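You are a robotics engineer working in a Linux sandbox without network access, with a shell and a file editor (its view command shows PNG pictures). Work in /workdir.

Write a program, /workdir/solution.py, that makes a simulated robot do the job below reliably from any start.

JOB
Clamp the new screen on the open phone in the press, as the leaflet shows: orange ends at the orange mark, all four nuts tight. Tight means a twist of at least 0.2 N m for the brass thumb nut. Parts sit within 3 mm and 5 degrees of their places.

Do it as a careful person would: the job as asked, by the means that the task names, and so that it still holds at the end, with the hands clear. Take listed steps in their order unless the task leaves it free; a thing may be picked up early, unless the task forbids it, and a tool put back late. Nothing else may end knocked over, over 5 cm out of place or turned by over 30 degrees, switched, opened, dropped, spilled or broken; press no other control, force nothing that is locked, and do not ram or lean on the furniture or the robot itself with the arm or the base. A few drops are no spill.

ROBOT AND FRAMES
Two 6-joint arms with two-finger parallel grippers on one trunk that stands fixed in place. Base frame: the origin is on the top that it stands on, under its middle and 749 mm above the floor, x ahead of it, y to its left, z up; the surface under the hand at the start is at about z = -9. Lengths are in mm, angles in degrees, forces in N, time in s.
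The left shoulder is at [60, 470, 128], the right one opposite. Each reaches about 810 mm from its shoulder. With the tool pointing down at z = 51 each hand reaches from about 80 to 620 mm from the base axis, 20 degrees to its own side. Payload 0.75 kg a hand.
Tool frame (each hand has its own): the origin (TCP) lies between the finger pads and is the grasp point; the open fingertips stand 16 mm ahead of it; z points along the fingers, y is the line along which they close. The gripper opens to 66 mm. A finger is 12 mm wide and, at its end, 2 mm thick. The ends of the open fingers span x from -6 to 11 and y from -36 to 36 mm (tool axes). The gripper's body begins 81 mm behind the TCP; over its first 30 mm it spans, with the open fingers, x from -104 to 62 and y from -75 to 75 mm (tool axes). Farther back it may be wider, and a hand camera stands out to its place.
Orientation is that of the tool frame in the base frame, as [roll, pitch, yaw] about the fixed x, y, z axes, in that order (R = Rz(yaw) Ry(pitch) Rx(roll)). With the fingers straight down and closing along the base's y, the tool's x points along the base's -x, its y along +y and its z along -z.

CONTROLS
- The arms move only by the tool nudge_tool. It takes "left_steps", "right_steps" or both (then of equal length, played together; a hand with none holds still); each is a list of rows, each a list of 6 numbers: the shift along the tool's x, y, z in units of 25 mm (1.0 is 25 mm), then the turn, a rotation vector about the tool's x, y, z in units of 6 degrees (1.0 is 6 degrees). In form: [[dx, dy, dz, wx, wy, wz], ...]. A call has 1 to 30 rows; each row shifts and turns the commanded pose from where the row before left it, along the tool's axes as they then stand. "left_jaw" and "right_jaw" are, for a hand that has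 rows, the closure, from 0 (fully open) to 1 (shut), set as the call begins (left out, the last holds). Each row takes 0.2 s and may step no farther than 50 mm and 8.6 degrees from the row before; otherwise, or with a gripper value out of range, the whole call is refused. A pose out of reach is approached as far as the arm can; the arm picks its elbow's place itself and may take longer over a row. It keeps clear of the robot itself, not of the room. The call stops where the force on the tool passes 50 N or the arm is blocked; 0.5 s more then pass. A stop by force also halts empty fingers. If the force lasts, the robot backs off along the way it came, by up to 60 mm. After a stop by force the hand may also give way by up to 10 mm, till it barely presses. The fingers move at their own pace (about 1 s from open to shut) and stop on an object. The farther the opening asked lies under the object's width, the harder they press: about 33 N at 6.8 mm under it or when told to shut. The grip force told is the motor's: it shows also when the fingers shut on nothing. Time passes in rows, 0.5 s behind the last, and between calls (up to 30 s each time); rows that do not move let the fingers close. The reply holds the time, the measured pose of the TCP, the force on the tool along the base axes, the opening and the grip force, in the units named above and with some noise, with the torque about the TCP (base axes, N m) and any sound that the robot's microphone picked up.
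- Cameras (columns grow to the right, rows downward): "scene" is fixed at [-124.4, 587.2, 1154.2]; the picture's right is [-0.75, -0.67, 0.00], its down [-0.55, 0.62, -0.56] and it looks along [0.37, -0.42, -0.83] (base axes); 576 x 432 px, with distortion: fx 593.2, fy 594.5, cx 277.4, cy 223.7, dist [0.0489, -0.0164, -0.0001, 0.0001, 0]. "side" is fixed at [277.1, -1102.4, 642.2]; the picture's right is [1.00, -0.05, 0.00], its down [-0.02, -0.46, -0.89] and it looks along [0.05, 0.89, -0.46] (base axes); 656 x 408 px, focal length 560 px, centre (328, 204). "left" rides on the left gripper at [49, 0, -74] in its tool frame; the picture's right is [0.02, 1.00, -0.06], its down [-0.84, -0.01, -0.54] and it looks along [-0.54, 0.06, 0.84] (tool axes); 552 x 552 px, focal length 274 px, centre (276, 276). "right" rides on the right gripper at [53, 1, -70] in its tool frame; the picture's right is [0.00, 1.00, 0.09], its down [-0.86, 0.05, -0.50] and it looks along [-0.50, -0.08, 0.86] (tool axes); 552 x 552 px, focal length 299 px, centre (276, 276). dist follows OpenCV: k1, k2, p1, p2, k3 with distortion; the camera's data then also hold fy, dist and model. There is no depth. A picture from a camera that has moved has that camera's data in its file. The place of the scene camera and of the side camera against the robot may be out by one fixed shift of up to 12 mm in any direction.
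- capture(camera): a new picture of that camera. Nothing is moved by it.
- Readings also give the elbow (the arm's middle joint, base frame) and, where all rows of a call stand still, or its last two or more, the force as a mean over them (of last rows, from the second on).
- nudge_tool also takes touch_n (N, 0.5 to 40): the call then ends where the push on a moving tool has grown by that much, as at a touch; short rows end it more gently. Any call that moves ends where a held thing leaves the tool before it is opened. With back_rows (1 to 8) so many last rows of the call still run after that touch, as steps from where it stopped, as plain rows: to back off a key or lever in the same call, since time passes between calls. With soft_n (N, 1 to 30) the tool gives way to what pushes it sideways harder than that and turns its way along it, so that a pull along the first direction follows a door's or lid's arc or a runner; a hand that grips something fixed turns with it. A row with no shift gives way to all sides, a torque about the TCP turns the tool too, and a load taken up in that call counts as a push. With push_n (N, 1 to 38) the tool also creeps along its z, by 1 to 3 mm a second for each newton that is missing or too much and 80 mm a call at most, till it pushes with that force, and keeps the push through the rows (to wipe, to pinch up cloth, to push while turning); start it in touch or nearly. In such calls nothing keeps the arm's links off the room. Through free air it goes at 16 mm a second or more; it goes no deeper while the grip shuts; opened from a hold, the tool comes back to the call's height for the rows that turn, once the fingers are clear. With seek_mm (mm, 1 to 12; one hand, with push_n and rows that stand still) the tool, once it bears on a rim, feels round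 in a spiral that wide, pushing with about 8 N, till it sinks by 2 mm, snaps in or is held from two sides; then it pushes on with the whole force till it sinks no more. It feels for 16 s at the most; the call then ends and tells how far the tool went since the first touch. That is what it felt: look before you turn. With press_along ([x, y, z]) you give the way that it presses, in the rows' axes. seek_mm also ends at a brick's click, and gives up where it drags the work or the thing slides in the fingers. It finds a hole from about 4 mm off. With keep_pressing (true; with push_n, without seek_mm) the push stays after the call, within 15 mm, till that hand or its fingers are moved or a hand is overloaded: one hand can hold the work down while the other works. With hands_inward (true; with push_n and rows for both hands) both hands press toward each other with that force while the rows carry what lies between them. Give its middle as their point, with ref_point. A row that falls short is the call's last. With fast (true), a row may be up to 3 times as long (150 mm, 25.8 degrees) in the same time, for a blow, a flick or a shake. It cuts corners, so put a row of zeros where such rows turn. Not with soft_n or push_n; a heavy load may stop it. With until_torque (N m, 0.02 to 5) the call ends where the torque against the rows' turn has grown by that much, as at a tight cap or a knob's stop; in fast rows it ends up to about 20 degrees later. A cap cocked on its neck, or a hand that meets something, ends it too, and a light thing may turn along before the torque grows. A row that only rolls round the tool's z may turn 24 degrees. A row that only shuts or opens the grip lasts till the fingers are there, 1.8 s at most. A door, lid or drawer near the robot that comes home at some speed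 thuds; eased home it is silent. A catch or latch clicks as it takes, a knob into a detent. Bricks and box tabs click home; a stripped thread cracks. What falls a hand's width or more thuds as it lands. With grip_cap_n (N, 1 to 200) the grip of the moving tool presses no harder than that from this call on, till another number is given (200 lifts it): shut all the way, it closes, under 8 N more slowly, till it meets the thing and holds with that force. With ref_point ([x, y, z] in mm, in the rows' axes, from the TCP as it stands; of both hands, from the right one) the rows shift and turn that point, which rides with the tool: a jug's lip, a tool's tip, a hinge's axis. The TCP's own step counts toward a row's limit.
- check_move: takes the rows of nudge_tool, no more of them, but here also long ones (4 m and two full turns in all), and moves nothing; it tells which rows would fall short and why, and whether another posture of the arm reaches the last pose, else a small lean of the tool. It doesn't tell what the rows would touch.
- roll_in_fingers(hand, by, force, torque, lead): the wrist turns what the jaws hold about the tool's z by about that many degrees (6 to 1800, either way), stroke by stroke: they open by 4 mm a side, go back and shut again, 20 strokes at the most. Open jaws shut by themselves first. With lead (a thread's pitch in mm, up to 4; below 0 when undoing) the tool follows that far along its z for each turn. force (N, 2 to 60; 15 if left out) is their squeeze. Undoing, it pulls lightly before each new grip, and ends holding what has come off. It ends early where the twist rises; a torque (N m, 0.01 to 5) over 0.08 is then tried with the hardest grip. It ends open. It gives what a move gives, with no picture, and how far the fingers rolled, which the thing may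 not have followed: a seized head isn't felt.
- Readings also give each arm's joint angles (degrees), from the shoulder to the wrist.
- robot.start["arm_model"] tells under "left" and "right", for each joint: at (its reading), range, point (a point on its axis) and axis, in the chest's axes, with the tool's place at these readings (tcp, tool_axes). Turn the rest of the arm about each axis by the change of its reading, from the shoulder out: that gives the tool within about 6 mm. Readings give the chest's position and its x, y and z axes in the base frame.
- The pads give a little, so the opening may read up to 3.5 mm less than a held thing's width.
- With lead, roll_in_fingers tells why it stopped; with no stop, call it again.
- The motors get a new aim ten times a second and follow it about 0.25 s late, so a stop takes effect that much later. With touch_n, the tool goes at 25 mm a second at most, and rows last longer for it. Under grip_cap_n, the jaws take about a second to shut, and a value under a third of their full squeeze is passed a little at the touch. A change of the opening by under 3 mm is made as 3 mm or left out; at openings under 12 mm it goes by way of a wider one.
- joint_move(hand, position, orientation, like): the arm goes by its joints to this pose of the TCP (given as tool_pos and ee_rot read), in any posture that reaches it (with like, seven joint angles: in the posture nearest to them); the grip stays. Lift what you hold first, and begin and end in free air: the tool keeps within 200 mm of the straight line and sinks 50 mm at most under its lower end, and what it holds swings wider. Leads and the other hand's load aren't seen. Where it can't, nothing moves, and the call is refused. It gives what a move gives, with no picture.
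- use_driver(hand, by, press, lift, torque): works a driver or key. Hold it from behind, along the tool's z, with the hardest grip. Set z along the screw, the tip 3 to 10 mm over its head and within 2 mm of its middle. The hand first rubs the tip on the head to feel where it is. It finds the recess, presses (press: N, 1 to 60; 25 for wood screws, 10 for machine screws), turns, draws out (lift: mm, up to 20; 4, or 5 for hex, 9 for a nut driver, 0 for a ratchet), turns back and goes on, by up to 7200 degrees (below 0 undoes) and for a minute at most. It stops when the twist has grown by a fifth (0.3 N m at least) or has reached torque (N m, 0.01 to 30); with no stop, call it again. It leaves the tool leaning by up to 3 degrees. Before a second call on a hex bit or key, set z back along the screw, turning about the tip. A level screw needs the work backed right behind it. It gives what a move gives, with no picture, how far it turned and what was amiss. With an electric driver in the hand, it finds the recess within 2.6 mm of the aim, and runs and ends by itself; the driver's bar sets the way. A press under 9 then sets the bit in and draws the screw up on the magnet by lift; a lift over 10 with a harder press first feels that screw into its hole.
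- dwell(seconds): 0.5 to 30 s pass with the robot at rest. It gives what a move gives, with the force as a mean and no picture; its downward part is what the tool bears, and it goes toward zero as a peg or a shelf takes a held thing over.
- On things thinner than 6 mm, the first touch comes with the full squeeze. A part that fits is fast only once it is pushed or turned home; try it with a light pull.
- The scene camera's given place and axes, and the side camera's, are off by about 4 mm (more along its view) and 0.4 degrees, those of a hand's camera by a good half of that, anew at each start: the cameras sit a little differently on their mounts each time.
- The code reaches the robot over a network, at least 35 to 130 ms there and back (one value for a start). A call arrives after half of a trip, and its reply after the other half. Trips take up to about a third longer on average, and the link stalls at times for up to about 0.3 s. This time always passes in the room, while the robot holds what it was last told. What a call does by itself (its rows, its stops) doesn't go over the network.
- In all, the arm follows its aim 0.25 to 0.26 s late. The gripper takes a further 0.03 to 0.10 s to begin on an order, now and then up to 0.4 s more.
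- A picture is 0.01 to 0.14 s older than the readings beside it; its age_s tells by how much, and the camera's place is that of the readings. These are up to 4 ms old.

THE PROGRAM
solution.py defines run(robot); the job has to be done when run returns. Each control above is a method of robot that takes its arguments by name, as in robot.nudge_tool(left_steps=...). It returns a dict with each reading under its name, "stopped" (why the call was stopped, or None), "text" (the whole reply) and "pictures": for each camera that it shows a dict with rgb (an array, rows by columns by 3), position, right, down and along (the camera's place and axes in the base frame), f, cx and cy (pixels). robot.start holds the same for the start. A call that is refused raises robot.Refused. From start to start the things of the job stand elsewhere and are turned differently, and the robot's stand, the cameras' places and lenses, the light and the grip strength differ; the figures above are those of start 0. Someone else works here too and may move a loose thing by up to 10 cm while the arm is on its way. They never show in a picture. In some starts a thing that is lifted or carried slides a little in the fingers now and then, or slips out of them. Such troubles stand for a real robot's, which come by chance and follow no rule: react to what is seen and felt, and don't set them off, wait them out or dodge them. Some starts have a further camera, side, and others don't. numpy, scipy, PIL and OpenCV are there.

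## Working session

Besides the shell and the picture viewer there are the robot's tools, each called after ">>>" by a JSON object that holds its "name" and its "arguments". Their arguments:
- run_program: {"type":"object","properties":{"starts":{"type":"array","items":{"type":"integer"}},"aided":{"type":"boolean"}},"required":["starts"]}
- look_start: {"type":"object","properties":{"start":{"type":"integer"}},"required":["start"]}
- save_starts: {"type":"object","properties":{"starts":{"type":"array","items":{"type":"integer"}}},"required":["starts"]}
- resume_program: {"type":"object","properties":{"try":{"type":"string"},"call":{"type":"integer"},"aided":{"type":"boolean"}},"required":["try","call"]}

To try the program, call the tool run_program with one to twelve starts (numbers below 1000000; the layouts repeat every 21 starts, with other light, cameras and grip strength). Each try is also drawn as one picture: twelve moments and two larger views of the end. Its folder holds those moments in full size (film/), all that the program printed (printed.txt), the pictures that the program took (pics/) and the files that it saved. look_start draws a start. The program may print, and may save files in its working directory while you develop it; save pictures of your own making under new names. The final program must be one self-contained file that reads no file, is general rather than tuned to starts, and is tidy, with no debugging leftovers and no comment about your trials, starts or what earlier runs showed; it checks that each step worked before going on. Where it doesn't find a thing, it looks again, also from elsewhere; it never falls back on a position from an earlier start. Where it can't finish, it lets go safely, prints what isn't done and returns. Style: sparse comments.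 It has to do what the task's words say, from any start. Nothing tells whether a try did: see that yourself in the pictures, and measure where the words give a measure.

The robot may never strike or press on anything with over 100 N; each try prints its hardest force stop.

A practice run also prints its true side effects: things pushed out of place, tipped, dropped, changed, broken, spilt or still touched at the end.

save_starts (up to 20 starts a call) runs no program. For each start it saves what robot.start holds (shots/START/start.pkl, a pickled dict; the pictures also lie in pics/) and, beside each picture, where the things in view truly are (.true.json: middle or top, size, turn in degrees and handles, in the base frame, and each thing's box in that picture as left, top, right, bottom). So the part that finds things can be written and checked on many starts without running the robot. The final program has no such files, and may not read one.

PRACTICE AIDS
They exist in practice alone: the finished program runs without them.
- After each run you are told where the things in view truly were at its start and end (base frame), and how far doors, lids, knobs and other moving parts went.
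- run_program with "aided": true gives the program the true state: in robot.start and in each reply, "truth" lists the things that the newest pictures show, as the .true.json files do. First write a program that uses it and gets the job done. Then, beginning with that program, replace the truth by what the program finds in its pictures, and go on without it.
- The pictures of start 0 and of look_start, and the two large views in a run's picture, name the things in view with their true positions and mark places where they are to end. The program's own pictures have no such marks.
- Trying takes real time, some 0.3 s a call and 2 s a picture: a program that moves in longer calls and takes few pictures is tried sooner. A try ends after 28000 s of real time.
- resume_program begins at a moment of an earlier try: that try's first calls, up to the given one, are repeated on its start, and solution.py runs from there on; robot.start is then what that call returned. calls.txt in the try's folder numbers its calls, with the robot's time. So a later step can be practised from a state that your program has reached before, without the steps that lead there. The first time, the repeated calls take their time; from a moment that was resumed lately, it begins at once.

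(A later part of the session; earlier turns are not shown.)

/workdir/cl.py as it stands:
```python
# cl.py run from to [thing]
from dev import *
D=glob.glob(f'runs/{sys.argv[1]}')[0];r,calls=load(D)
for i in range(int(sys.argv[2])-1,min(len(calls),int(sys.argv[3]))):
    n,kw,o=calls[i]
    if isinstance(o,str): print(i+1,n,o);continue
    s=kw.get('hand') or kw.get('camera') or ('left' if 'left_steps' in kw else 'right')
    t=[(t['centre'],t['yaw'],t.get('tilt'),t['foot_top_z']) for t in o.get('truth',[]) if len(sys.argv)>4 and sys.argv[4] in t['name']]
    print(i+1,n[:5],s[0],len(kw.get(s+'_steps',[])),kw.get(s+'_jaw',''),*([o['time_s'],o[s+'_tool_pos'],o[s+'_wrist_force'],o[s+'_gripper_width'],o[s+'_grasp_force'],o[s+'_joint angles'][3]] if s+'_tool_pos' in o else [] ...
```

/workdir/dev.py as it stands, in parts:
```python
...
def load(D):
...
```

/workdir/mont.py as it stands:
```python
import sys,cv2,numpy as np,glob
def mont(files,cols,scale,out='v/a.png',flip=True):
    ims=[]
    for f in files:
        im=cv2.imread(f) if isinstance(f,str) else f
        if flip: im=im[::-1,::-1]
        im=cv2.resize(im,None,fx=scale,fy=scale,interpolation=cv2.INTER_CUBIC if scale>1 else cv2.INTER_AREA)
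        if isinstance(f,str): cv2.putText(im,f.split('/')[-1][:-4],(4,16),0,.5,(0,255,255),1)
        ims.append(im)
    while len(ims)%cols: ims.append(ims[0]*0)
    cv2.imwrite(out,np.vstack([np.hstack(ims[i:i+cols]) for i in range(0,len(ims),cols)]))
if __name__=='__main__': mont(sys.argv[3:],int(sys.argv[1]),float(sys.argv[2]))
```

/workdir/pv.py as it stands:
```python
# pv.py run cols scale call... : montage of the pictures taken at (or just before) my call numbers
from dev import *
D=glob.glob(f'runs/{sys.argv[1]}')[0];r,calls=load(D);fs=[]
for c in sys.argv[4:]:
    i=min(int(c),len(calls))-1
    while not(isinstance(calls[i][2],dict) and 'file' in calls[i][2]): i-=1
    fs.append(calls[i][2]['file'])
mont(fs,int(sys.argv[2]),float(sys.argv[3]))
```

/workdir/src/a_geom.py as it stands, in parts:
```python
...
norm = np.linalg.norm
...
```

```bash
cd /workdir && lg(){ awk -v a=$2 -v b=$3 '{n=substr($1,2)+0} n>=a&&n<=b' runs/$1/out.txt | cut -c1-170; }; declare -f lg > lg.sh; lg 017_start1 226 250; python3 cl.py 017_start1 229 250 pad | grep captu; echo; lg 017_start8 233 256 | grep -v base;  lg 017_start4 66 88; python3 pv.py 017_start1 2 0.9 230 238 244 282
```

```text
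[227] locate pad 0.86 0.86 134 [ 0.11 -0.13 -0.34 -0.12 -0.09 -0.  ]
[229] at grasp [-0.52 -0.39 -0.11  0.03 -0.12  0.08] [-3.3, 3.3, -1.4]
[230] width 55.0 54.9
[232] load 0.85 0.85 116 [-0.51  0.56 -1.38  0.27  0.04 -0.03] 54.7
[235] base 0.67 88 [-0.33 -0.26  0.52 -0.08  0.46 -0.16]
[235] load 0.76 0.76 116 [-0.03 -0.02 -0.15 -0.06 -0.24  0.01] 54.7
[237] base 0.67 121 [-0.41  0.07  0.72  0.12  0.02  0.26]
[237] load 0.77 0.77 117 [ 0.03 -0.01 -0.28  0.19  0.07  0.06] 54.7
[243] lined up [-1.03  0.12 12.08  0.    0.24 -0.16]
[244] down 4.083975085669778 [-0.72  0.07  2.49  0.07  0.05  0.11] [0.9, -0.5, 2.4]
[245] base 0.7 109 [ 0.19 -0.06  0.28  0.13 -0.18 -0.06]
[245] load 0.85 0.85 116 [-0.06 -0.01  0.12  0.11  0.   -0.03] 54.7
[246] down 0.0 [ 0.65 -2.37 -0.41  0.02 -0.1  -0.59] [1.1, -1.6, 8.2]
[247] base 0.68 89 [ 0.3  -0.16  0.06  0.15 -0.14  0.01]
[247] load 0.1 0.41 73 [  3.05  -0.41  -1.86  -0.16 -13.82  -0.34] 45.1
[249] base 0.56 106 [-0.09 -0.07 -0.08  0.01  0.05  0.1 ]
[249] load 0.13 0.33 73 [-7.44  8.57 -1.75  2.09 -5.8   1.71] 23.8
[249] wiggled [ 8.08  5.91  2.74 -2.42 -6.18 -1.31]
232 captu l 0  [([416.0, 54.0, 78.0], -73.0, 1, [72.0, 83.0])]
235 captu l 0  [([293.0, 77.0, 75.0], 93.0, 0, [70.0, 80.0])]
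237 captu l 0  [([295.0, 78.0, 40.0], 93.0, 1, [35.0, 45.0])]
245 captu l 0  [([293.0, 78.0, 30.0], 93.0, 0, [25.0, 35.0])]
247 captu l 0  [([291.0, 76.0, 35.0], 92.0, 0, [24.0, 45.0])]
249 captu l 0  [([291.0, 72.0, 44.0], 93.0, 9, [27.0, 61.0])]

[233] at grasp [-0.35  0.23  0.33 -0.2  -0.21  0.25] [1.8, -1.9, 3.8]
[234] width 55.8 55.8
[236] load 0.91 0.91 96 [-0.39  0.78 -1.56  0.04 -0.19  0.16] 55.5
[238] load 0.85 0.85 95 [-0.05  0.04 -0.05  0.15 -0.01 -0.01] 55.5
[240] load 0.85 0.85 95 [ 0.38  0.02 -0.15 -0.02 -0.16 -0.05] 55.5
[246] lined up [-0.1  -0.47 14.8  -0.12  0.14 -0.12]
[247] down 4.257712695623354 [ 0.27  0.08  3.06  0.02  0.19 -0.13] [1.7, -1.6, 2.1]
[248] load 0.89 0.89 95 [-0.3  -0.05  0.07  0.02  0.11  0.06] 55.5
[249] down 0.0 [ 1.48 -1.62 -0.09 -0.32 -0.04  0.07] [-1.5, -1.2, 8.3]
[250] load 0.13 0.47 75 [  2.25   0.32  -1.8    0.1  -12.56   0.25] 47.8
[252] load 0.14 0.32 69 [-5.77 -8.53 -2.78  0.44 -7.19 -1.82] 23.0
[252] wiggled [ 6.53 -9.98  4.36 -0.05 -7.14  1.59]
[254] load 0.17 0.34 61 [ 8.7  -3.7   2.5  -0.42 -6.44 -0.22] 22.2
[67] load 0.76 0.76 76 [-0.33  1.16  1.21  0.16 -1.15  0.14] 32.0
[69] base 0.67 204 [-0.14  0.09  1.8  -0.39  0.01 -0.01]
[69] load 0.71 0.71 76 [-0.33  0.04 -0.17  0.05 -0.1   0.06] 32.0
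[71] base 0.64 199 [ 0.36  0.17  0.87 -0.28  0.08 -0.13]
[71] load 0.67 0.67 75 [ 1.85 -0.04 -1.01  0.18 -4.21  0.35] 32.0
[75] lined up [ 0.17 -0.26  4.34 -0.21 -0.05  0.19]
[76] down 0.0 [-0.27  0.22  1.47  0.03 -0.13  0.09] [-0.7, 1.2, 4.9]
[77] base 0.65 197 [ 0.15  0.   -0.01 -0.17  0.07 -0.01]
[77] load 0.77 0.77 74 [ 0.37  0.11 -0.54  0.14 -0.04 -0.08] 32.0
[79] base 0.64 197 [-0.01 -0.04 -0.04 -0.13  0.12  0.01]
[79] load 0.67 0.67 75 [ 2.07 -0.24 -1.5   0.05 -3.24 -0.34] 32.0
[79] wiggled [-1.79  0.29  3.62 -0.08 -3.45  0.02]
[81] base 0.6 195 [-0.1  -0.27 -0.01 -0.23 -0.01 -0.05]
[81] load 0.67 0.67 64 [ 1.28 -0.8  -1.64 -0.09 -0.95 -0.01] 32.0
[87] lined up [-2.18  0.2   3.49 -0.06  0.58 -0.09]
[88] down 0.0 [-2.08  0.17  3.06 -0.01  0.27  0.19] [-1.8, 7.1, 17.5]
```

View /workdir/v/a.png

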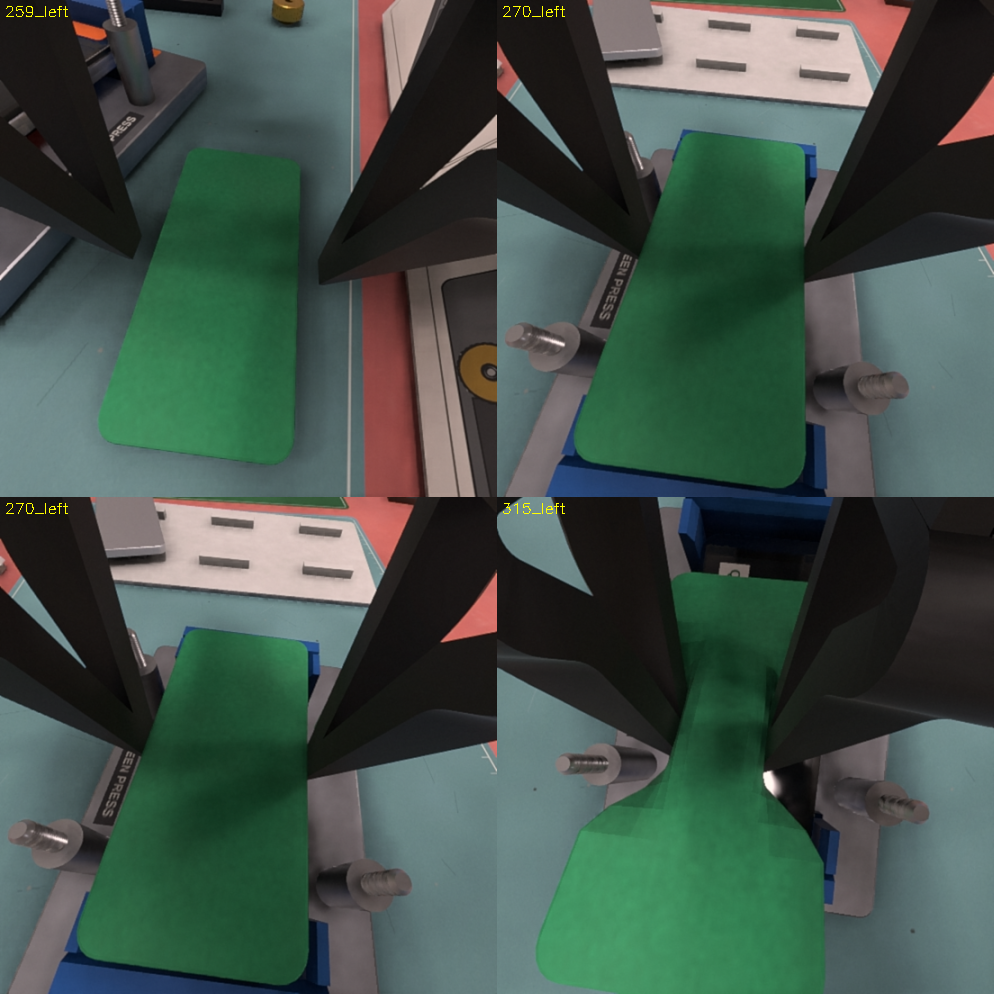

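```bash
cd /workdir && . ./lg.sh; grep -h -E 'stock (phone|screen|plate)' runs/017_start{1,2,3,4,5,6,8,10,12,13,14,18}/out.txt | grep '^\[5' | cut -c5-100 | awk '{printf "%s | ", $2" "$3" "$4" "$5} NR%3==0{print ""}'; lg 017_start14 140 160;  lg 017_start14 293 362 | grep -v -E 'stock (bar|nut)'; python3 pv.py 017_start10 3 0.9 4 6 8; cp v/a.png v/b.png;  python3 pv.py 017_start14 3 0.9 6 8 297 340 157 358; python3 -c "
import cv2,numpy as np
cv2.imwrite('v/a.png',np.vstack([cv2.imread('v/b.png'),cv2.imread('v/a.png')]))"
```

```text
phone 0.48@254,-185,-91   | screen 0.81@335,-176,105 0.35@254,-184,-90  | plate 0.67@434,-168,114 0.51@427,-371,112 0.49@392,-354,23 | 
phone 0.73@389,-260,-97   | screen 0.46@395,-261,-97 0.45@302,-225,70  | plate 0.69@216,-200,74 0.46@293,47,173 0.45@276,-84,173 | 
phone    | screen 0.77@355,-205,-93   | plate 0.68@434,-187,88 0.53@397,-405,96 0.51@340,94,1 | 
phone 0.73@441,-219,-66   | screen 0.65@348,-211,81 0.65@341,-210,81 0.41@445,-220,-66 | plate 0.48@261,-224,104 0.48@230,72,12 0.46@236,-223,88 | 
phone 0.45@312,-237,102   | screen 0.80@384,-199,-77 0.29@316,-238,103  | plate 0.65@468,-170,116 0.64@464,-158,115 0.60@473,-177,115 | 
phone 0.74@366,-240,108   | screen 0.71@258,-245,-95 0.37@368,-241,109  | plate 0.66@159,-234,97 0.58@152,-232,87 0.50@289,19,2 | 
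phone 0.59@241,-160,-87   | screen 0.78@329,-173,83 0.33@242,-159,-87  | plate 0.73@425,-179,85 0.63@428,-162,84 0.60@423,-199,84 | 
phone    | screen 0.79@328,-212,82   | plate 0.58@424,-217,82 0.58@423,-229,82 0.44@365,46,174 | 
phone 0.71@427,-211,104 0.71@431,-218,104  | screen 0.75@350,-231,-77 0.31@435,-220,103  | plate 0.72@270,-255,92 0.59@434,-366,113 0.49@155,37,17 | 
phone 0.71@468,-220,-73   | screen 0.81@362,-239,97 0.43@470,-223,-70  | plate 0.70@265,-251,77 0.48@194,99,79 0.48@206,94,80 | 
phone 0.54@465,-177,-82   | screen 0.72@365,-188,-93   | plate 0.56@336,157,176 0.54@431,-373,178 0.52@362,-189,87 | 
phone 0.73@470,-250,-83   | screen 0.81@361,-256,97   | plate 0.73@279,-270,92 0.52@416,-258,97 0.51@418,-242,97 | 
[142] locate phone 0.9 0.9 261 [-0.17  1.35  0.03 -0.06  0.39 -0.02]
[144] locate phone 0.86 0.86 261 [-0.14  0.31  0.32 -0.11  0.55 -0.08]
[149] locate phone 0.82 0.82 260 [ 0.29 -0.31 -0.01 -0.25  0.5   0.15]
[153] locate phone 0.81 0.81 245 [-0.22  0.46  0.13 -0.14  0.55 -0.1 ]
[158] at grasp [-0.1   0.94 -0.61 -0.25 -0.01 -0.  ] [2.7, 0.2, 3.1]
[159] width 30.0 62.4
[159] TROUBLE the grip missed the phone
[293] stock plate 0.60@467,-406,88 0.45@303,-368,-2 0.45@434,-370,178 0.41@582,-118,2 0.39@460,-179,82 0.38@266,-401,87 0.36@429,-139,172 0.36@525,194,94
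[293] === MOVE plate [ 581.88 -117.98    8.1 ] 0 right (180, -22) 29.9 487.6
[297] locate plate 0.31 0.31 134 [ 0.87  1.36  0.58  0.03 -0.27 -8.83]
[297] TROUBLE the plate is not where it was
[329] stock plate 0.46@303,-368,-2 0.43@266,-401,87 0.41@228,-218,93 0.37@524,194,93 0.37@529,205,94 0.36@414,-149,173 0.34@538,117,93 0.34@582,-117,3
[329] === MOVE plate [ 228.46 -217.56    8.1 ] 0 right (0, -15) 24.5 568.9
[333] locate plate 0.45 0.45 134 [ 4.08 -1.05 -0.24 -0.04  0.01  0.21]
[335] locate plate 0.47 0.47 134 [-0.88 -2.03 -0.44  0.06 -0.   -0.01]
[340] locate plate 0.36 0.51 93 [-32.97 -33.21   0.51  -0.04   0.03 -90.03]
[340] TROUBLE the plate has been moved
[342] === MOVE plate [ 266.39 -245.26    7.93] 0 right (0, -15) 24.5 603.8
[345] locate plate 0.45 0.64 98 [-29.5  124.07   0.04  -0.    -0.02 174.1 ]
[345] TROUBLE the plate has been moved
[347] === MOVE plate [ 302.73 -367.49    7.97] 0 right (0, -15) 24.5 613.0
[350] locate plate 0.57 0.57 134 [-2.61  9.5  -2.81 -0.02  0.03  0.09]
[352] locate plate 0.58 0.58 113 [-4.47  1.87  0.66 -0.15 -0.04 -0.01]
[356] locate plate 0.58 0.58 114 [-2.39  0.59 -1.94 -0.14 -0.23 -0.05]
[360] locate plate 0.57 0.57 117 [ 0.68  0.08 -0.66 -0.14  0.16 -0.02]
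[361] at grasp [ 0.16  0.2  -0.11 -0.4   0.09 -0.14] [0.6, 1.1, 2.0]
[362] width 12.6 61.6
[362] TROUBLE the grip missed the plate
```

View /workdir/v/a.png

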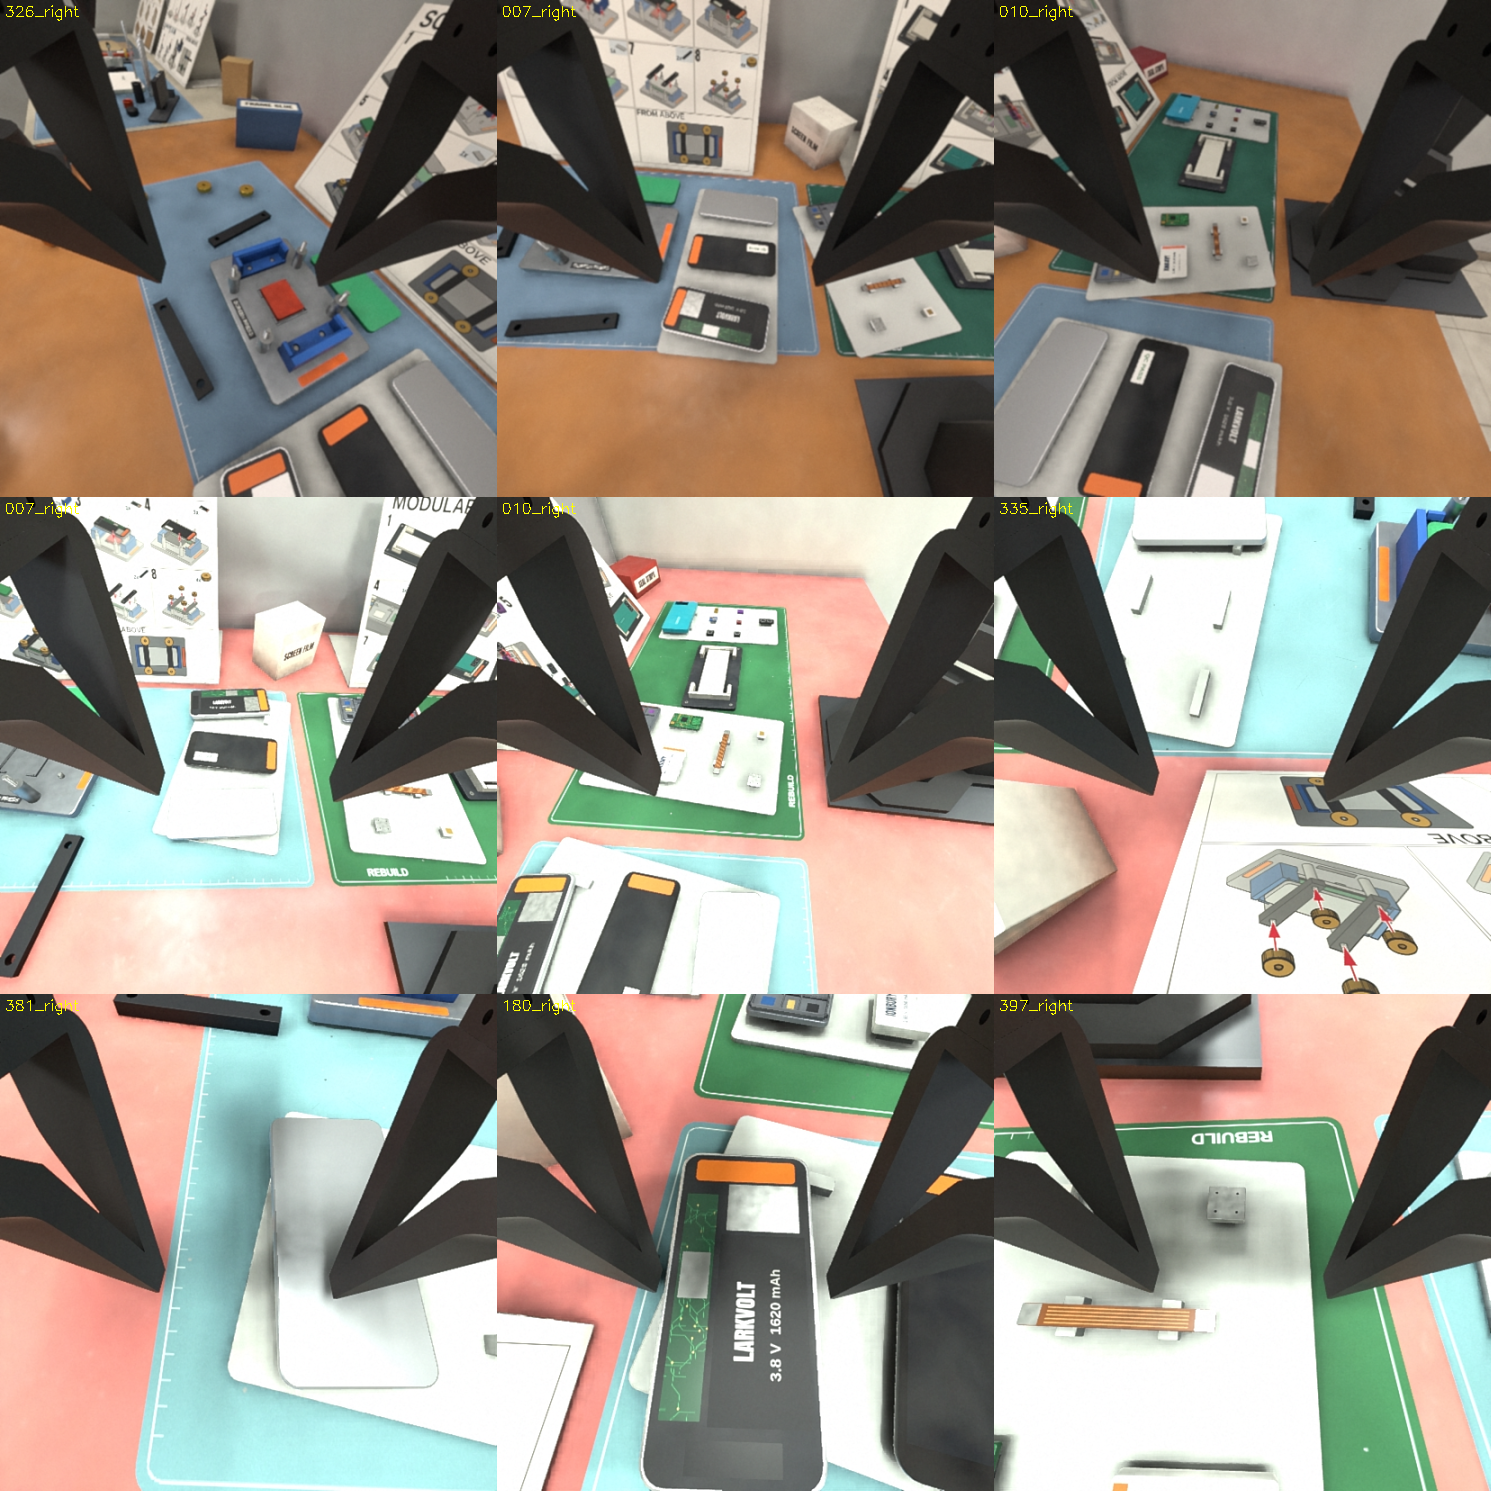

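```bash
cd /workdir && . ./lg.sh; python3 cl.py 017_start14 157 161 'phone body' | cut -c1-170; python3 cl.py 017_start3 135 139 | cut -c1-150; lg 017_start3 118 138 | grep -E 'MOVE|TROU'; lg 017_start4 430 600 | grep -v -E 'locate|reply' | cut -c1-150 | grep -v -E '\] (load|base)'; python3 - <<'E'
import pickle
st,c=pickle.load(open('/workdir/runs/017_start3/calls.pkl','rb'))
print({t['name']:(t['centre'],t['size'],t['yaw']) for o in c for t in (o[2].get('truth',[]) if isinstance(o[2],dict) else []) if t['name'] in('leaflet','frame glue carton')})
E
python3 pv.py 017_start3 3 0.9 122 125 137
```

```text
157 nudge r 3  284.7 [472.2, -181.0, 21.7] [-2.4, -2.4, 2.6] 65.9 0.1 84.9 [([473.0, -176.0, 11.0], -80.0, 20, [-10.0, 31.0])]
158 nudge r 3  285.9 [472.1, -180.9, 21.5] [2.7, 0.2, 3.1] 65.9 0.0 85.0 [([473.0, -176.0, 11.0], -80.0, 20, [-10.0, 32.0])]
159 nudge r 7 1.0 287.9 [474.1, -176.0, 33.3] [-0.1, -2.3, 10.6] 30.0 8.8 84.6 [([479.0, -172.0, 20.0], -82.0, 47, [-5.0, 46.0])]
160 nudge r 4 0.4242424242424242 289.2 [472.4, -175.1, 30.8] [0.8, 0.7, 0.2] 38.4 0.0 84.5 [([476.0, -171.0, 17.0], -83.0, 37, [-5.0, 39.0])]
161 nudge r 6  291.0 [470.4, -181.6, 60.2] [0.5, -0.6, -2.7] 38.4 0.1 83.3 [([473.0, -171.0, 7.0], -82.0, 0, [3.0, 11.0])]
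135 nudge l 8  255.7 [655.4, 279.9, 95.7] [-28.7, 14.0, 34.0] 23.6 0.0 42.7 
136 nudge l 7  257.6 [654.9, 280.0, 95.4] [-16.2, 9.8, 43.0] 23.6 0.1 42.6 
137 captu l 0  
138 nudge l 18  261.0 [659.0, 279.3, 96.4] [5.5, -1.3, 2.8] 23.6 0.1 43.1 
139 joint l 0  261.8 [657.9, 279.5, 96.0] [-6.9, 5.3, 17.5] 23.6 0.0 44.1 
[118] === MOVE nest [649.98 290.32  -3.77] 0 left (90, 15) 15.0 224.3
[138] TROUBLE the left arm stopped (stopped in row 14 (left hand): the force on the tool passed its limit at 50 N (the readings are from after the stop); the commanded po
[430] at grasp [-0.21  0.81  0.32  0.06  0.05 -0.04] [1.2, 0.4, 2.1]
[431] width 24.2 25.2
[441] lined up [-0.05 -0.31  2.53  0.02  0.06  0.2 ]
[442] nut down [-0.12 -0.17 -2.15 -0.11 -0.04 -0.12] TRUE [-0.1 -0.2 -2.4] yaw 14 tilt 0 base [244.0, 12.0] -77.0
[448] regrip 24.4 3.5 TRUE [-0.1 -0.2 -3.4] yaw 108 tilt 0 base [244.0, 12.0] -77.0
[454] regrip 24.4 4.4 TRUE [-0.1 -0.2 -4.4] yaw 148 tilt 0 base [244.0, 12.0] -77.0
[460] regrip 23.7 5.3 TRUE [-0.1 -0.2 -5.4] yaw -170 tilt 0 base [244.0, 12.0] -77.0
[466] regrip 24.2 6.2 TRUE [-0.1 -0.2 -6.4] yaw -129 tilt 0 base [244.0, 12.0] -77.0
[480] stroke [0.04, 0.05, 0.02, 0.11, 0.07, 0.09, 0.11, 0.11, 0.08, 0.06, 0.07, 0.12, 0.07, 0.11]
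[485] regrip 23.7 6.9 TRUE [-0.1 -0.2 -6.4] yaw -50 tilt 0 base [244.0, 12.0] -77.0
[499] stroke [0.03, 0.09, 0.01, 0.06, 0.07, 0.12, 0.05, 0.06, 0.01, 0.13, 0.06, 0.09, 0.07, 0.04]
[504] regrip 24.2 7.7 TRUE [-0.1 -0.2 -7.4] yaw 30 tilt 0 base [244.0, 12.0] -77.0
[525] tight? 1780.0 [0.01, 0.09, 0.08, 0.09, 0.04, 0.02, 0.09, 0.09, 0.09, 0.05, 0.03, 0.12, 0.26] [-0.02, 0.07, 0.1, 0.2, 0.23, 0.23, 0.29, 0.32] 21.
[525] stroke [0.01, 0.09, 0.08, 0.09, 0.04, 0.02, 0.09, 0.09, 0.09, 0.05, 0.03, 0.12, 0.26]
[530] regrip 24.2 8.4 TRUE [ 0.5 -0.5 -8.4] yaw 140 tilt 0 base [243.0, 14.0] -76.0
[535] TROUBLE the left arm stopped (stopped in row 3 (left hand): the held thing left the tool; the commanded pose is now the measured one)
[538] === MOVE nut [210.56 222.2   -0.12] 1 left (30, 0) 0.0 854.5
[554] at grasp [-0.03  0.25  0.3   0.03 -0.11  0.  ] [0.4, 1.1, -2.0]
[555] width 24.4 25.2
[567] lined up [ 0.01  0.21  4.38 -0.05  0.14  0.24]
[568] nut down [ 0.11 -0.23  1.9  -0.32  0.1   0.27] TRUE [0.7 0.4 4.6] yaw 112 tilt 0 base [244.0, 14.0] -76.0
[569] wiggled [ 0.08 -0.51  1.94 -0.53 -0.05  0.02] TRUE [0.7 0.4 4.6] yaw 112 tilt 0 base [244.0, 14.0] -76.0
[577] lined up [-0.57 -0.36  3.18  0.01  0.16  0.  ]
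[578] nut down [-0.53 -0.58  3.19 -0.55 -0.18 -0.04] TRUE [ 1.2 -1.7  4.6] yaw 111 tilt 1 base [244.0, 14.0] -76.0
[579] wiggled [-0.48 -0.84  3.19 -0.68 -0.23  0.05] TRUE [ 1.2 -1.7  4.6] yaw 111 tilt 1 base [244.0, 14.0] -76.0
[587] lined up [-0.83 -0.67  3.62 -0.19 -0.02 -0.27]
[588] nut down [-0.68 -0.6   3.66 -0.58 -0.09 -0.01] TRUE [ 1.2 -1.7  4.6] yaw 111 tilt 1 base [244.0, 14.0] -76.0
[589] wiggled [-0.73 -0.54  3.7  -0.67 -0.25 -0.01] TRUE [ 1.2 -1.7  4.6] yaw 111 tilt 1 base [244.0, 14.0] -76.0
[597] lined up [-0.8  -0.27  4.14 -0.08  0.01  0.06]
[598] nut down [-0.8  -0.37  4.05 -0.39 -0.   -0.17] TRUE [ 1.2 -1.7  4.6] yaw 111 tilt 0 base [244.0, 14.0] -76.0
[599] wiggled [-0.48 -1.03  4.25 -0.9  -0.33  0.05] TRUE [ 1.4 -0.8  5.6] yaw 111 tilt 1 base [244.0, 14.0] -76.0
[599] TROUBLE the nut does not go onto its stud
{'leaflet': ([639.0, 25.0, 132.0], [432.0, 198.0, 273.0], -90.0), 'frame glue carton': ([612.0, 453.0, 31.0], [152.0, 92.0, 71.0], -103.0)}
```

View /workdir/v/a.png

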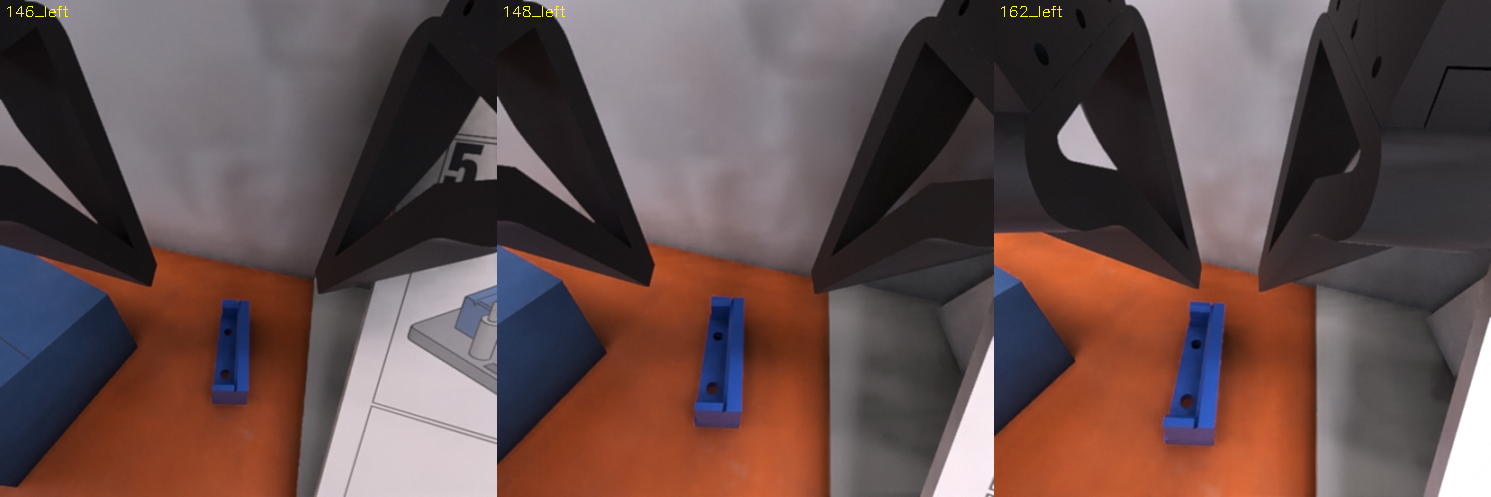

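```bash
cd /workdir && . ./lg.sh; lg 017_start5 458 476 | cut -c1-150; lg 017_start5 585 600 | cut -c1-150;  lg 017_start13 316 368 | grep -v base | cut -c1-110 | head -24; python3 - <<'E'
import pickle,glob,re,numpy as np
np.set_printoptions(precision=2,suppress=True,linewidth=200)
for D in sorted(glob.glob('/workdir/runs/01[67]_*')):
    st,c=pickle.load(open(D+'/calls.pkl','rb'))
    for l in open(D+'/out.txt'):
        if 'tight?' in l:
            n=int(l[1:l.index(']')]);s='left' if 'left_steps' in c[n-1][1] else 'right';o=[x[2] for x in c[n-11:n]]
            print(D[-7:],l.split()[2],np.array([x[s+'_torque'][2] for x in o]),np.array([x[s+'_gripper_width'] for x in o]).round(1)[[0,2,4,6,8,10]],o[0][s+'_grasp_force'])
E
```

```text
[458] width 26.9 27.6
[460] load 0.62 0.62 46 [ 0.3  -1.23  0.12  0.01  0.33  0.  ] 26.9
[462] base 0.74 124 [-0.17  0.39  0.71  0.13 -0.04  0.16]
[462] load 0.67 0.67 45 [ 0.08  0.08  0.05  0.18  0.28 -0.  ] 26.9
[464] base 0.68 94 [-0.55  0.43 -0.12  0.32  0.06 -0.1 ]
[464] load 0.73 0.73 45 [ 0.3  -0.07 -0.33  0.05 -0.55  0.  ] 26.9
[468] lined up [ 0.32 -0.03  2.64  0.1   0.02 -0.06]
[469] nut down [ 0.54 -0.85 -2.52 -0.11 -0.18 -0.09] TRUE [ 1.2 -2.8 -4.1] yaw -51 tilt 14 base [235.0, 20.0] 13.0
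[475] regrip 6.1 3.5 TRUE [ 13.7 -29.1 -65.1] yaw -82 tilt 180 base [236.0, 19.0] 12.0
[475] TROUBLE the nut is not on its stud
[591] tight? 1760.0 [0.09, 0.07, 0.08, 0.11, 0.09, 0.08, 0.12, 0.05, 0.02, 0.04, 0.13, 0.37] [0.15, 0.15, 0.18, 0.21, 0.22, 0.22, 0.25, 0.3] 22.1 TRUE
[591] stroke [0.09, 0.07, 0.08, 0.11, 0.09, 0.08, 0.12, 0.05, 0.02, 0.04, 0.13, 0.37]
[596] regrip 26.2 8.4 TRUE [-0.4 -0.2 -8.1] yaw 41 tilt 0 base [236.0, 17.0] 11.0
[599]   reply nudge_tool stopped in row 7 (left hand): the held thing left the tool; the commanded pose is now the measured one ['stopped in row 7 (le
[599] TROUBLE the left arm stopped (stopped in row 7 (left hand): the held thing left the tool; the commanded pose is now the measured one)
[316] load 0.65 0.65 116 [ 1.11 -1.31 -0.36  0.04 -0.66 -0.31] 59.2
[318] load 0.47 0.54 117 [ 3.99 -2.84  2.37 -0.42 -0.46 -0.05] 58.8
[320] load 0.56 0.56 114 [ 1.58 -0.45 -1.47  0.27 -0.67 -0.29] 58.8
[326] lined up [-2.49 -1.04  9.55 -0.31  0.38  0.15]
[327] down 0.0 [-2.86 -0.86  8.99 -0.57  0.53 -0.27] [3.4, 0.7, 11.2]
[328] load 0.55 0.55 114 [-0.07  0.12 -0.56  0.04 -0.29 -0.62] 58.8
[330] load 0.57 0.57 114 [-0.    0.07 -0.01 -0.31 -0.27 -0.84] 58.8
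[330] wiggled [-2.81 -1.92  9.25 -0.08  0.21 -0.11]
[332] load 0.55 0.55 113 [ 0.51 -0.16 -0.11  0.   -0.29  0.09] 58.8
[338] lined up [-1.14 -1.05  9.67 -0.44  0.37 -0.17]
[339] down 0.0 [-1.43 -1.19  9.78 -0.59  0.37 -0.36] [3.2, 3.4, 14.6]
[340] load 0.56 0.56 114 [ 0.87 -0.06 -0.55 -0.4  -0.63 -0.57] 58.8
[342] load 0.57 0.57 113 [-0.5   0.17  0.23 -0.29 -0.57 -0.66] 58.8
[342] wiggled [-2.35 -1.47  9.24 -0.07 -0.15  0.01]
[344] load 0.54 0.54 114 [-0.86  0.17  0.11  0.03  0.57 -0.2 ] 58.8
[350] lined up [-2.07 -0.45  8.71 -0.09  0.14  0.11]
[351] down 0.0 [-2.11 -0.36  8.94 -0.24  0.26  0.06] [5.7, 7.1, 19.1]
[352] load 0.53 0.53 115 [-0.33  0.11 -0.08 -0.06  1.26 -0.42] 58.8
[354] load 0.5 0.61 116 [-4.27  3.98  4.71  0.37 -4.25  0.06] 58.8
[354] wiggled [-0.11  1.33  1.81 -1.67 -4.    0.3 ]
[356] load 0.63 0.63 118 [-2.82 -0.76 -0.55 -0.51  0.64  0.38] 58.8
[362] lined up [ 3.02 -0.04  1.79  0.18 -0.25  0.31]
[363] down 0.0 [ 2.85 -0.99  1.66 -0.15  0.28  0.53] [2.1, 8.0, 8.2]
[364] load 0.69 0.69 118 [-0.22  0.16 -0.01 -0.21 -0.18  0.19] 58.8
_start0 1660.0 [0.04 0.1  0.4  0.41 0.38 0.29 0.22 0.34 0.55 0.58 0.45] [25.6 25.6 25.9 25.3 25.3 25.6] 33.1
_start0 1620.0 [0.03 0.17 0.4  0.46 0.55 0.48 0.48 0.37 0.48 0.5  0.33] [25.3 25.1 25.3 25.6 25.2 25.1] 33.6
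_start0 1620.0 [0.05 0.09 0.37 0.43 0.34 0.44 0.42 0.36 0.31 0.22 0.39] [25.3 25.3 25.3 25.8 25.6 25.2] 33.0
_start0 1800.0 [0.06 0.06 0.23 0.26 0.32 0.44 0.43 0.58 0.49 0.4  0.32] [25.3 25.3 25.3 25.3 25.6 25.8] 32.5
start12 1760.0 [0.13 0.1  0.41 0.44 0.42 0.38 0.27 0.44 0.6  0.57 0.52] [27.5 27.5 27.7 27.3 27.1 27.5] 33.5
start12 1820.0 [0.06 0.04 0.43 0.46 0.59 0.55 0.48 0.41 0.31 0.3  0.49] [40.7 27.1 27.1 27.5 27.5 27.1] 0.1
start12 1860.0 [0.13 0.09 0.28 0.39 0.4  0.33 0.32 0.41 0.52 0.6  0.52] [27.7 27.7 27.5 27.1 27.1 27.5] 33.2
start12 1720.0 [0.1  0.06 0.31 0.31 0.37 0.39 0.53 0.57 0.45 0.46 0.4 ] [27.5 27.3 27.1 27.1 27.5 27.5] 33.2
start13 1760.0 [0.09 0.09 0.29 0.29 0.01 0.27 0.29 0.38 0.39 0.37 0.27] [27.  27.  26.3 26.3 26.3 26.3] 32.9
start13 1960.0 [0.05 0.12 0.32 0.38 0.43 0.47 0.45 0.38 0.33 0.24 0.35] [26.6 26.3 26.3 26.6 26.6 26.3] 33.1
start13 1720.0 [0.06 0.13 0.29 0.36 0.38 0.41 0.5  0.37 0.31 0.25 0.23] [26.6 26.3 26.3 26.6 27.  26.3] 32.8
start13 1860.0 [0.08 0.11 0.28 0.3  0.35 0.47 0.46 0.49 0.31 0.27 0.39] [26.6 26.3 26.3 26.3 26.6 25.9] 32.9
_start4 1780.0 [ 0.03  0.12  0.26  0.32  0.29  0.1   0.2   0.23  0.23 -0.02  0.07] [23.9 23.7 23.9 23.5 23.2 21.4] 31.9
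_start4 1900.0 [0.05 0.15 0.31 0.23 0.23 0.14 0.1  0.14 0.23 0.31 0.27] [24.2 23.7 24.2 23.9 23.7 24.2] 32.4
_start4 1920.0 [0.31 0.27 0.24 0.29 0.23 0.18 0.13 0.08 0.24 0.27 0.26] [23.9 23.7 24.2 23.9 23.7 24.2] 32.1
_start4 1940.0 [0.27 0.26 0.23 0.32 0.31 0.23 0.15 0.07 0.16 0.32 0.27] [23.7 23.7 24.2 24.2 23.7 23.7] 32.1
_start4 1740.0 [0.04 0.07 0.26 0.32 0.25 0.18 0.13 0.04 0.2  0.34 0.3 ] [23.9 23.7 24.2 24.2 23.5 23.9] 31.6
_start4 1980.0 [0.08 0.13 0.32 0.26 0.22 0.24 0.14 0.12 0.24 0.3  0.27] [23.9 23.7 24.2 23.9 23.7 24.2] 32.1
_start4 2040.0 [0.21 0.19 0.29 0.23 0.19 0.05 0.18 0.3  0.31 0.23 0.11] [23.7 24.2 24.2 23.7 24.2 24.2] 32.4
_start4 2080.0 [-0.01  0.16  0.27  0.24  0.19  0.12  0.14  0.24  0.31  0.29  0.2 ] [23.7 23.9 24.2 23.7 23.9 24.2] 32.4
_start4 2100.0 [0.29 0.2  0.29 0.26 0.23 0.17 0.07 0.21 0.3  0.3  0.2 ] [24.2 23.9 24.2 23.7 23.7 24.2] 31.6
_start4 2120.0 [0.3  0.2  0.33 0.28 0.22 0.18 0.11 0.19 0.29 0.24 0.29] [24.2 23.7 24.2 23.9 23.7 24.2] 32.2
_start4 2140.0 [0.24 0.29 0.28 0.23 0.24 0.15 0.13 0.14 0.25 0.3  0.28] [23.9 23.7 24.2 23.9 23.7 24.2] 32.4
_start4 2180.0 [-0.07 -0.05  0.33  0.22  0.16  0.08  0.22  0.36  0.27  0.21  0.18] [37.5 24.2 24.2 23.7 24.2 24.2] 0.0
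_start4 2200.0 [0.21 0.18 0.26 0.22 0.17 0.1  0.2  0.31 0.29 0.27 0.18] [24.2 24.2 24.2 23.7 23.9 24.2] 32.0
_start4 2220.0 [0.27 0.18 0.32 0.27 0.2  0.3  0.1  0.13 0.23 0.34 0.21] [24.2 23.9 23.7 23.5 23.7 23.7] 31.9
_start5 1760.0 [0.04 0.13 0.37 0.3  0.15 0.18 0.22 0.25 0.21 0.15 0.22] [25.8 26.2 26.5 25.5 24.5 22.1] 32.1
_start5 1860.0 [0.11 0.12 0.31 0.41 0.39 0.3  0.21 0.19 0.16 0.27 0.34] [26.5 26.2 26.5 26.9 26.2 26.5] 31.5
```

```bash
cd /workdir && cat > mv.py <<'E'
from dev import *
M=[dict(m,D=D) for D in sorted(glob.glob(sys.argv[1])) for m in pickle.load(open(D+'/moves.pkl','rb')) if m['kw'].get('learn',True) and 'start3' not in D]
for m in M: m['d']=m['target']-m['start'];m['e']=m['q']-m['target'];m['way']=np.sign(np.round(m['aim']-m['target']+m['sag'],4));m['big']=np.abs(m['d']).max()
for name,lo,hi in(('tiny',0,.6),('small',.6,3),('mid',3,15),('big',15,999)):
    for rn,a,b in(('near',110,180),('mid',70,110),('far',0,70)):
        ms=[m for m in M if lo<=m['big']<hi and a<=m['q'][2]<b];E=np.array([m['err'] for m in ms])
        print(name,rn,len(ms),'xy',np.percentile(norm(E[:,:2],axis=1),[50,90,98]),'z',np.percentile(np.abs(E[:,2]),[50,90,98]),'over',np.array([np.mean([m['e'][j]*m['way'][j] for m in ms if m['way'][j]]) for j in range(6)]),'sd',np.std([m['e'] for m in ms],0))
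E
python3 mv.py 'runs/017_*'; python3 - <<'E'
import pickle,numpy as np
np.set_printoptions(precision=2,suppress=True,linewidth=200)
M=pickle.load(open('/workdir/runs/017_start14/moves.pkl','rb'))
for m in M:
    if 144<m['call']<159: print(m['call'],m['n'],'want',m['target']-m['start'],'miss',m['q']-m['target'],'aim-q',m['aim']-m['q'],m['err'])
print(m['slack'].T)
E
```

```text
tiny near 79 xy [0.85 1.58 2.52] z [0.44 1.4  3.26] over [-0.01  0.08  0.03  0.07  0.08  0.06] sd [0.12 0.17 0.15 0.21 0.18 0.24]
tiny mid 497 xy [0.83 1.75 2.94] z [0.7  2.71 3.96] over [-0.03 -0.04  0.01  0.01  0.02 -0.04] sd [0.07 0.15 0.19 0.13 0.22 0.17]
tiny far 300 xy [0.88 2.01 3.1 ] z [0.87 2.87 4.57] over [-0.03 -0.05  0.06 -0.02  0.04 -0.05] sd [0.07 0.16 0.33 0.13 0.3  0.13]
small near 28 xy [0.78 1.12 3.13] z [0.55 1.01 1.9 ] over [ 0.01  0.01 -0.01  0.11  0.03  0.05] sd [0.15 0.16 0.2  0.35 0.19 0.35]
small mid 136 xy [1.   3.29 5.93] z [0.96 3.87 6.52] over [-0.07 -0.06 -0.08 -0.03 -0.11 -0.06] sd [0.17 0.26 0.29 0.17 0.35 0.21]
small far 128 xy [1.07 2.72 4.97] z [1.26 4.17 5.43] over [-0.   -0.08 -0.11  0.    0.01  0.01] sd [0.18 0.3  0.41 0.17 0.39 0.19]
mid near 137 xy [0.95 1.83 5.08] z [0.57 1.87 3.75] over [ 0.02  0.1  -0.05 -0.01 -0.03  0.07] sd [0.17 0.27 0.25 0.16 0.23 0.33]
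mid mid 300 xy [1.04 2.42 5.69] z [0.78 3.08 9.45] over [ 0.01 -0.05 -0.03 -0.    0.02  0.09] sd [0.14 0.37 0.37 0.15 0.31 0.28]
mid far 178 xy [ 1.21  2.89 18.01] z [ 1.52  5.04 25.86] over [-0.   -0.09  0.31 -0.    0.09  0.01] sd [0.16 0.44 2.02 0.16 0.5  0.17]
big near 173 xy [1.59 3.53 5.96] z [1.33 3.29 5.32] over [0.01 0.3  0.02 0.05 0.12 0.04] sd [0.3  0.49 0.45 0.23 0.34 0.4 ]
big mid 498 xy [1.51 3.13 5.16] z [1.13 3.5  5.51] over [ 0.01  0.04  0.03  0.03  0.13 -0.02] sd [0.23 0.4  0.35 0.19 0.32 0.33]
big far 152 xy [1.7  3.63 5.95] z [ 1.39  6.71 13.02] over [ 0.09 -0.12 -0.15 -0.   -0.08  0.04] sd [0.26 0.63 1.31 0.21 0.61 0.29]
146 3 want [ 0.6   2.52  1.7   0.54 -4.45 -0.2 ] miss [-0.24  0.17 -0.18  0.12  0.17 -0.29] aim-q [ 0.41 -0.63  0.08  0.24 -0.15 -0.03] [ 1.15 -1.24 -0.46]
147 1 want [ 0.24 -0.17  0.18 -0.12 -0.17  0.29] miss [-0.06  0.16  0.01 -0.01  0.05  0.44] aim-q [ 0.4  -1.84  0.02  0.01 -0.15  0.28] [-0.12 -0.66 -1.45]
148 1 want [ 0.06 -0.16 -0.01  0.01 -0.05 -0.44] miss [-0.   -0.02 -0.02  0.05 -0.48  0.04] aim-q [ 0.38 -1.82 -0.6   0.09  0.35 -0.16] [1.64 0.79 0.42]
150 1 want [-0.02 -0.02  0.1  -0.03  0.49 -0.22] miss [-0.   -0.01  0.21  0.05  0.14 -0.08] aim-q [-0.11 -1.81 -0.19  0.09  0.17 -0.07] [-1.48 -0.64 -0.93]
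151 1 want [ 0.    0.01 -0.21 -0.05 -0.14  0.08] miss [ 0.01  0.   -0.4  -0.13  0.05 -0.09] aim-q [ 0.12 -1.2  -0.93  0.14  0.01  0.18] [1.9  0.77 1.94]
152 1 want [-0.01 -0.    0.4   0.13 -0.05  0.09] miss [ 0.03 -0.01  0.18  0.18 -0.15 -0.09] aim-q [ 0.1  -1.2  -0.23  0.12  0.19  0.18] [-0.71  0.38 -0.66]
154 3 want [ 0.35  1.32  0.06  0.04 -1.46  0.06] miss [-0.26 -0.2   0.11  0.13  0.32 -0.03] aim-q [ 0.63 -0.39 -0.24  0.06 -0.22  0.13] [-0.14 -2.03  1.19]
155 1 want [ 0.26  0.2  -0.11 -0.13 -0.32  0.03] miss [-0.17 -0.06 -0.01  0.03 -0.05 -0.06] aim-q [ 0.69 -0.41 -1.    0.01  0.01  0.16] [ 1.14 -1.01  0.57]
156 1 want [ 0.17  0.06  0.01 -0.03  0.05  0.06] miss [-0.1  -0.11  0.02  0.07 -0.23 -0.04] aim-q [ 0.7  -0.33 -0.61  0.    0.36  0.13] [ 1.25 -0.2   0.96]
157 1 want [ 0.1   0.11 -0.02 -0.07  0.23  0.04] miss [-0.09 -0.03 -0.09  0.03 -0.05 -0.02] aim-q [ 0.72 -0.36 -0.5  -0.01  0.33  0.11] [ 1.06 -0.21  0.76]
158 1 want [ 0.09  0.03  0.09 -0.03  0.05  0.02] miss [-0.03 -0.05 -0.03 -0.09 -0.16  0.04] aim-q [ 0.69 -0.33 -0.15  0.16  0.46  0.05] [ 0.96 -0.11  0.56]
[[-0.12  1.13  0.81 -0.39 -0.38  0.21]
 [ 0.28  0.36  0.45  0.14  0.22  0.1 ]]
```

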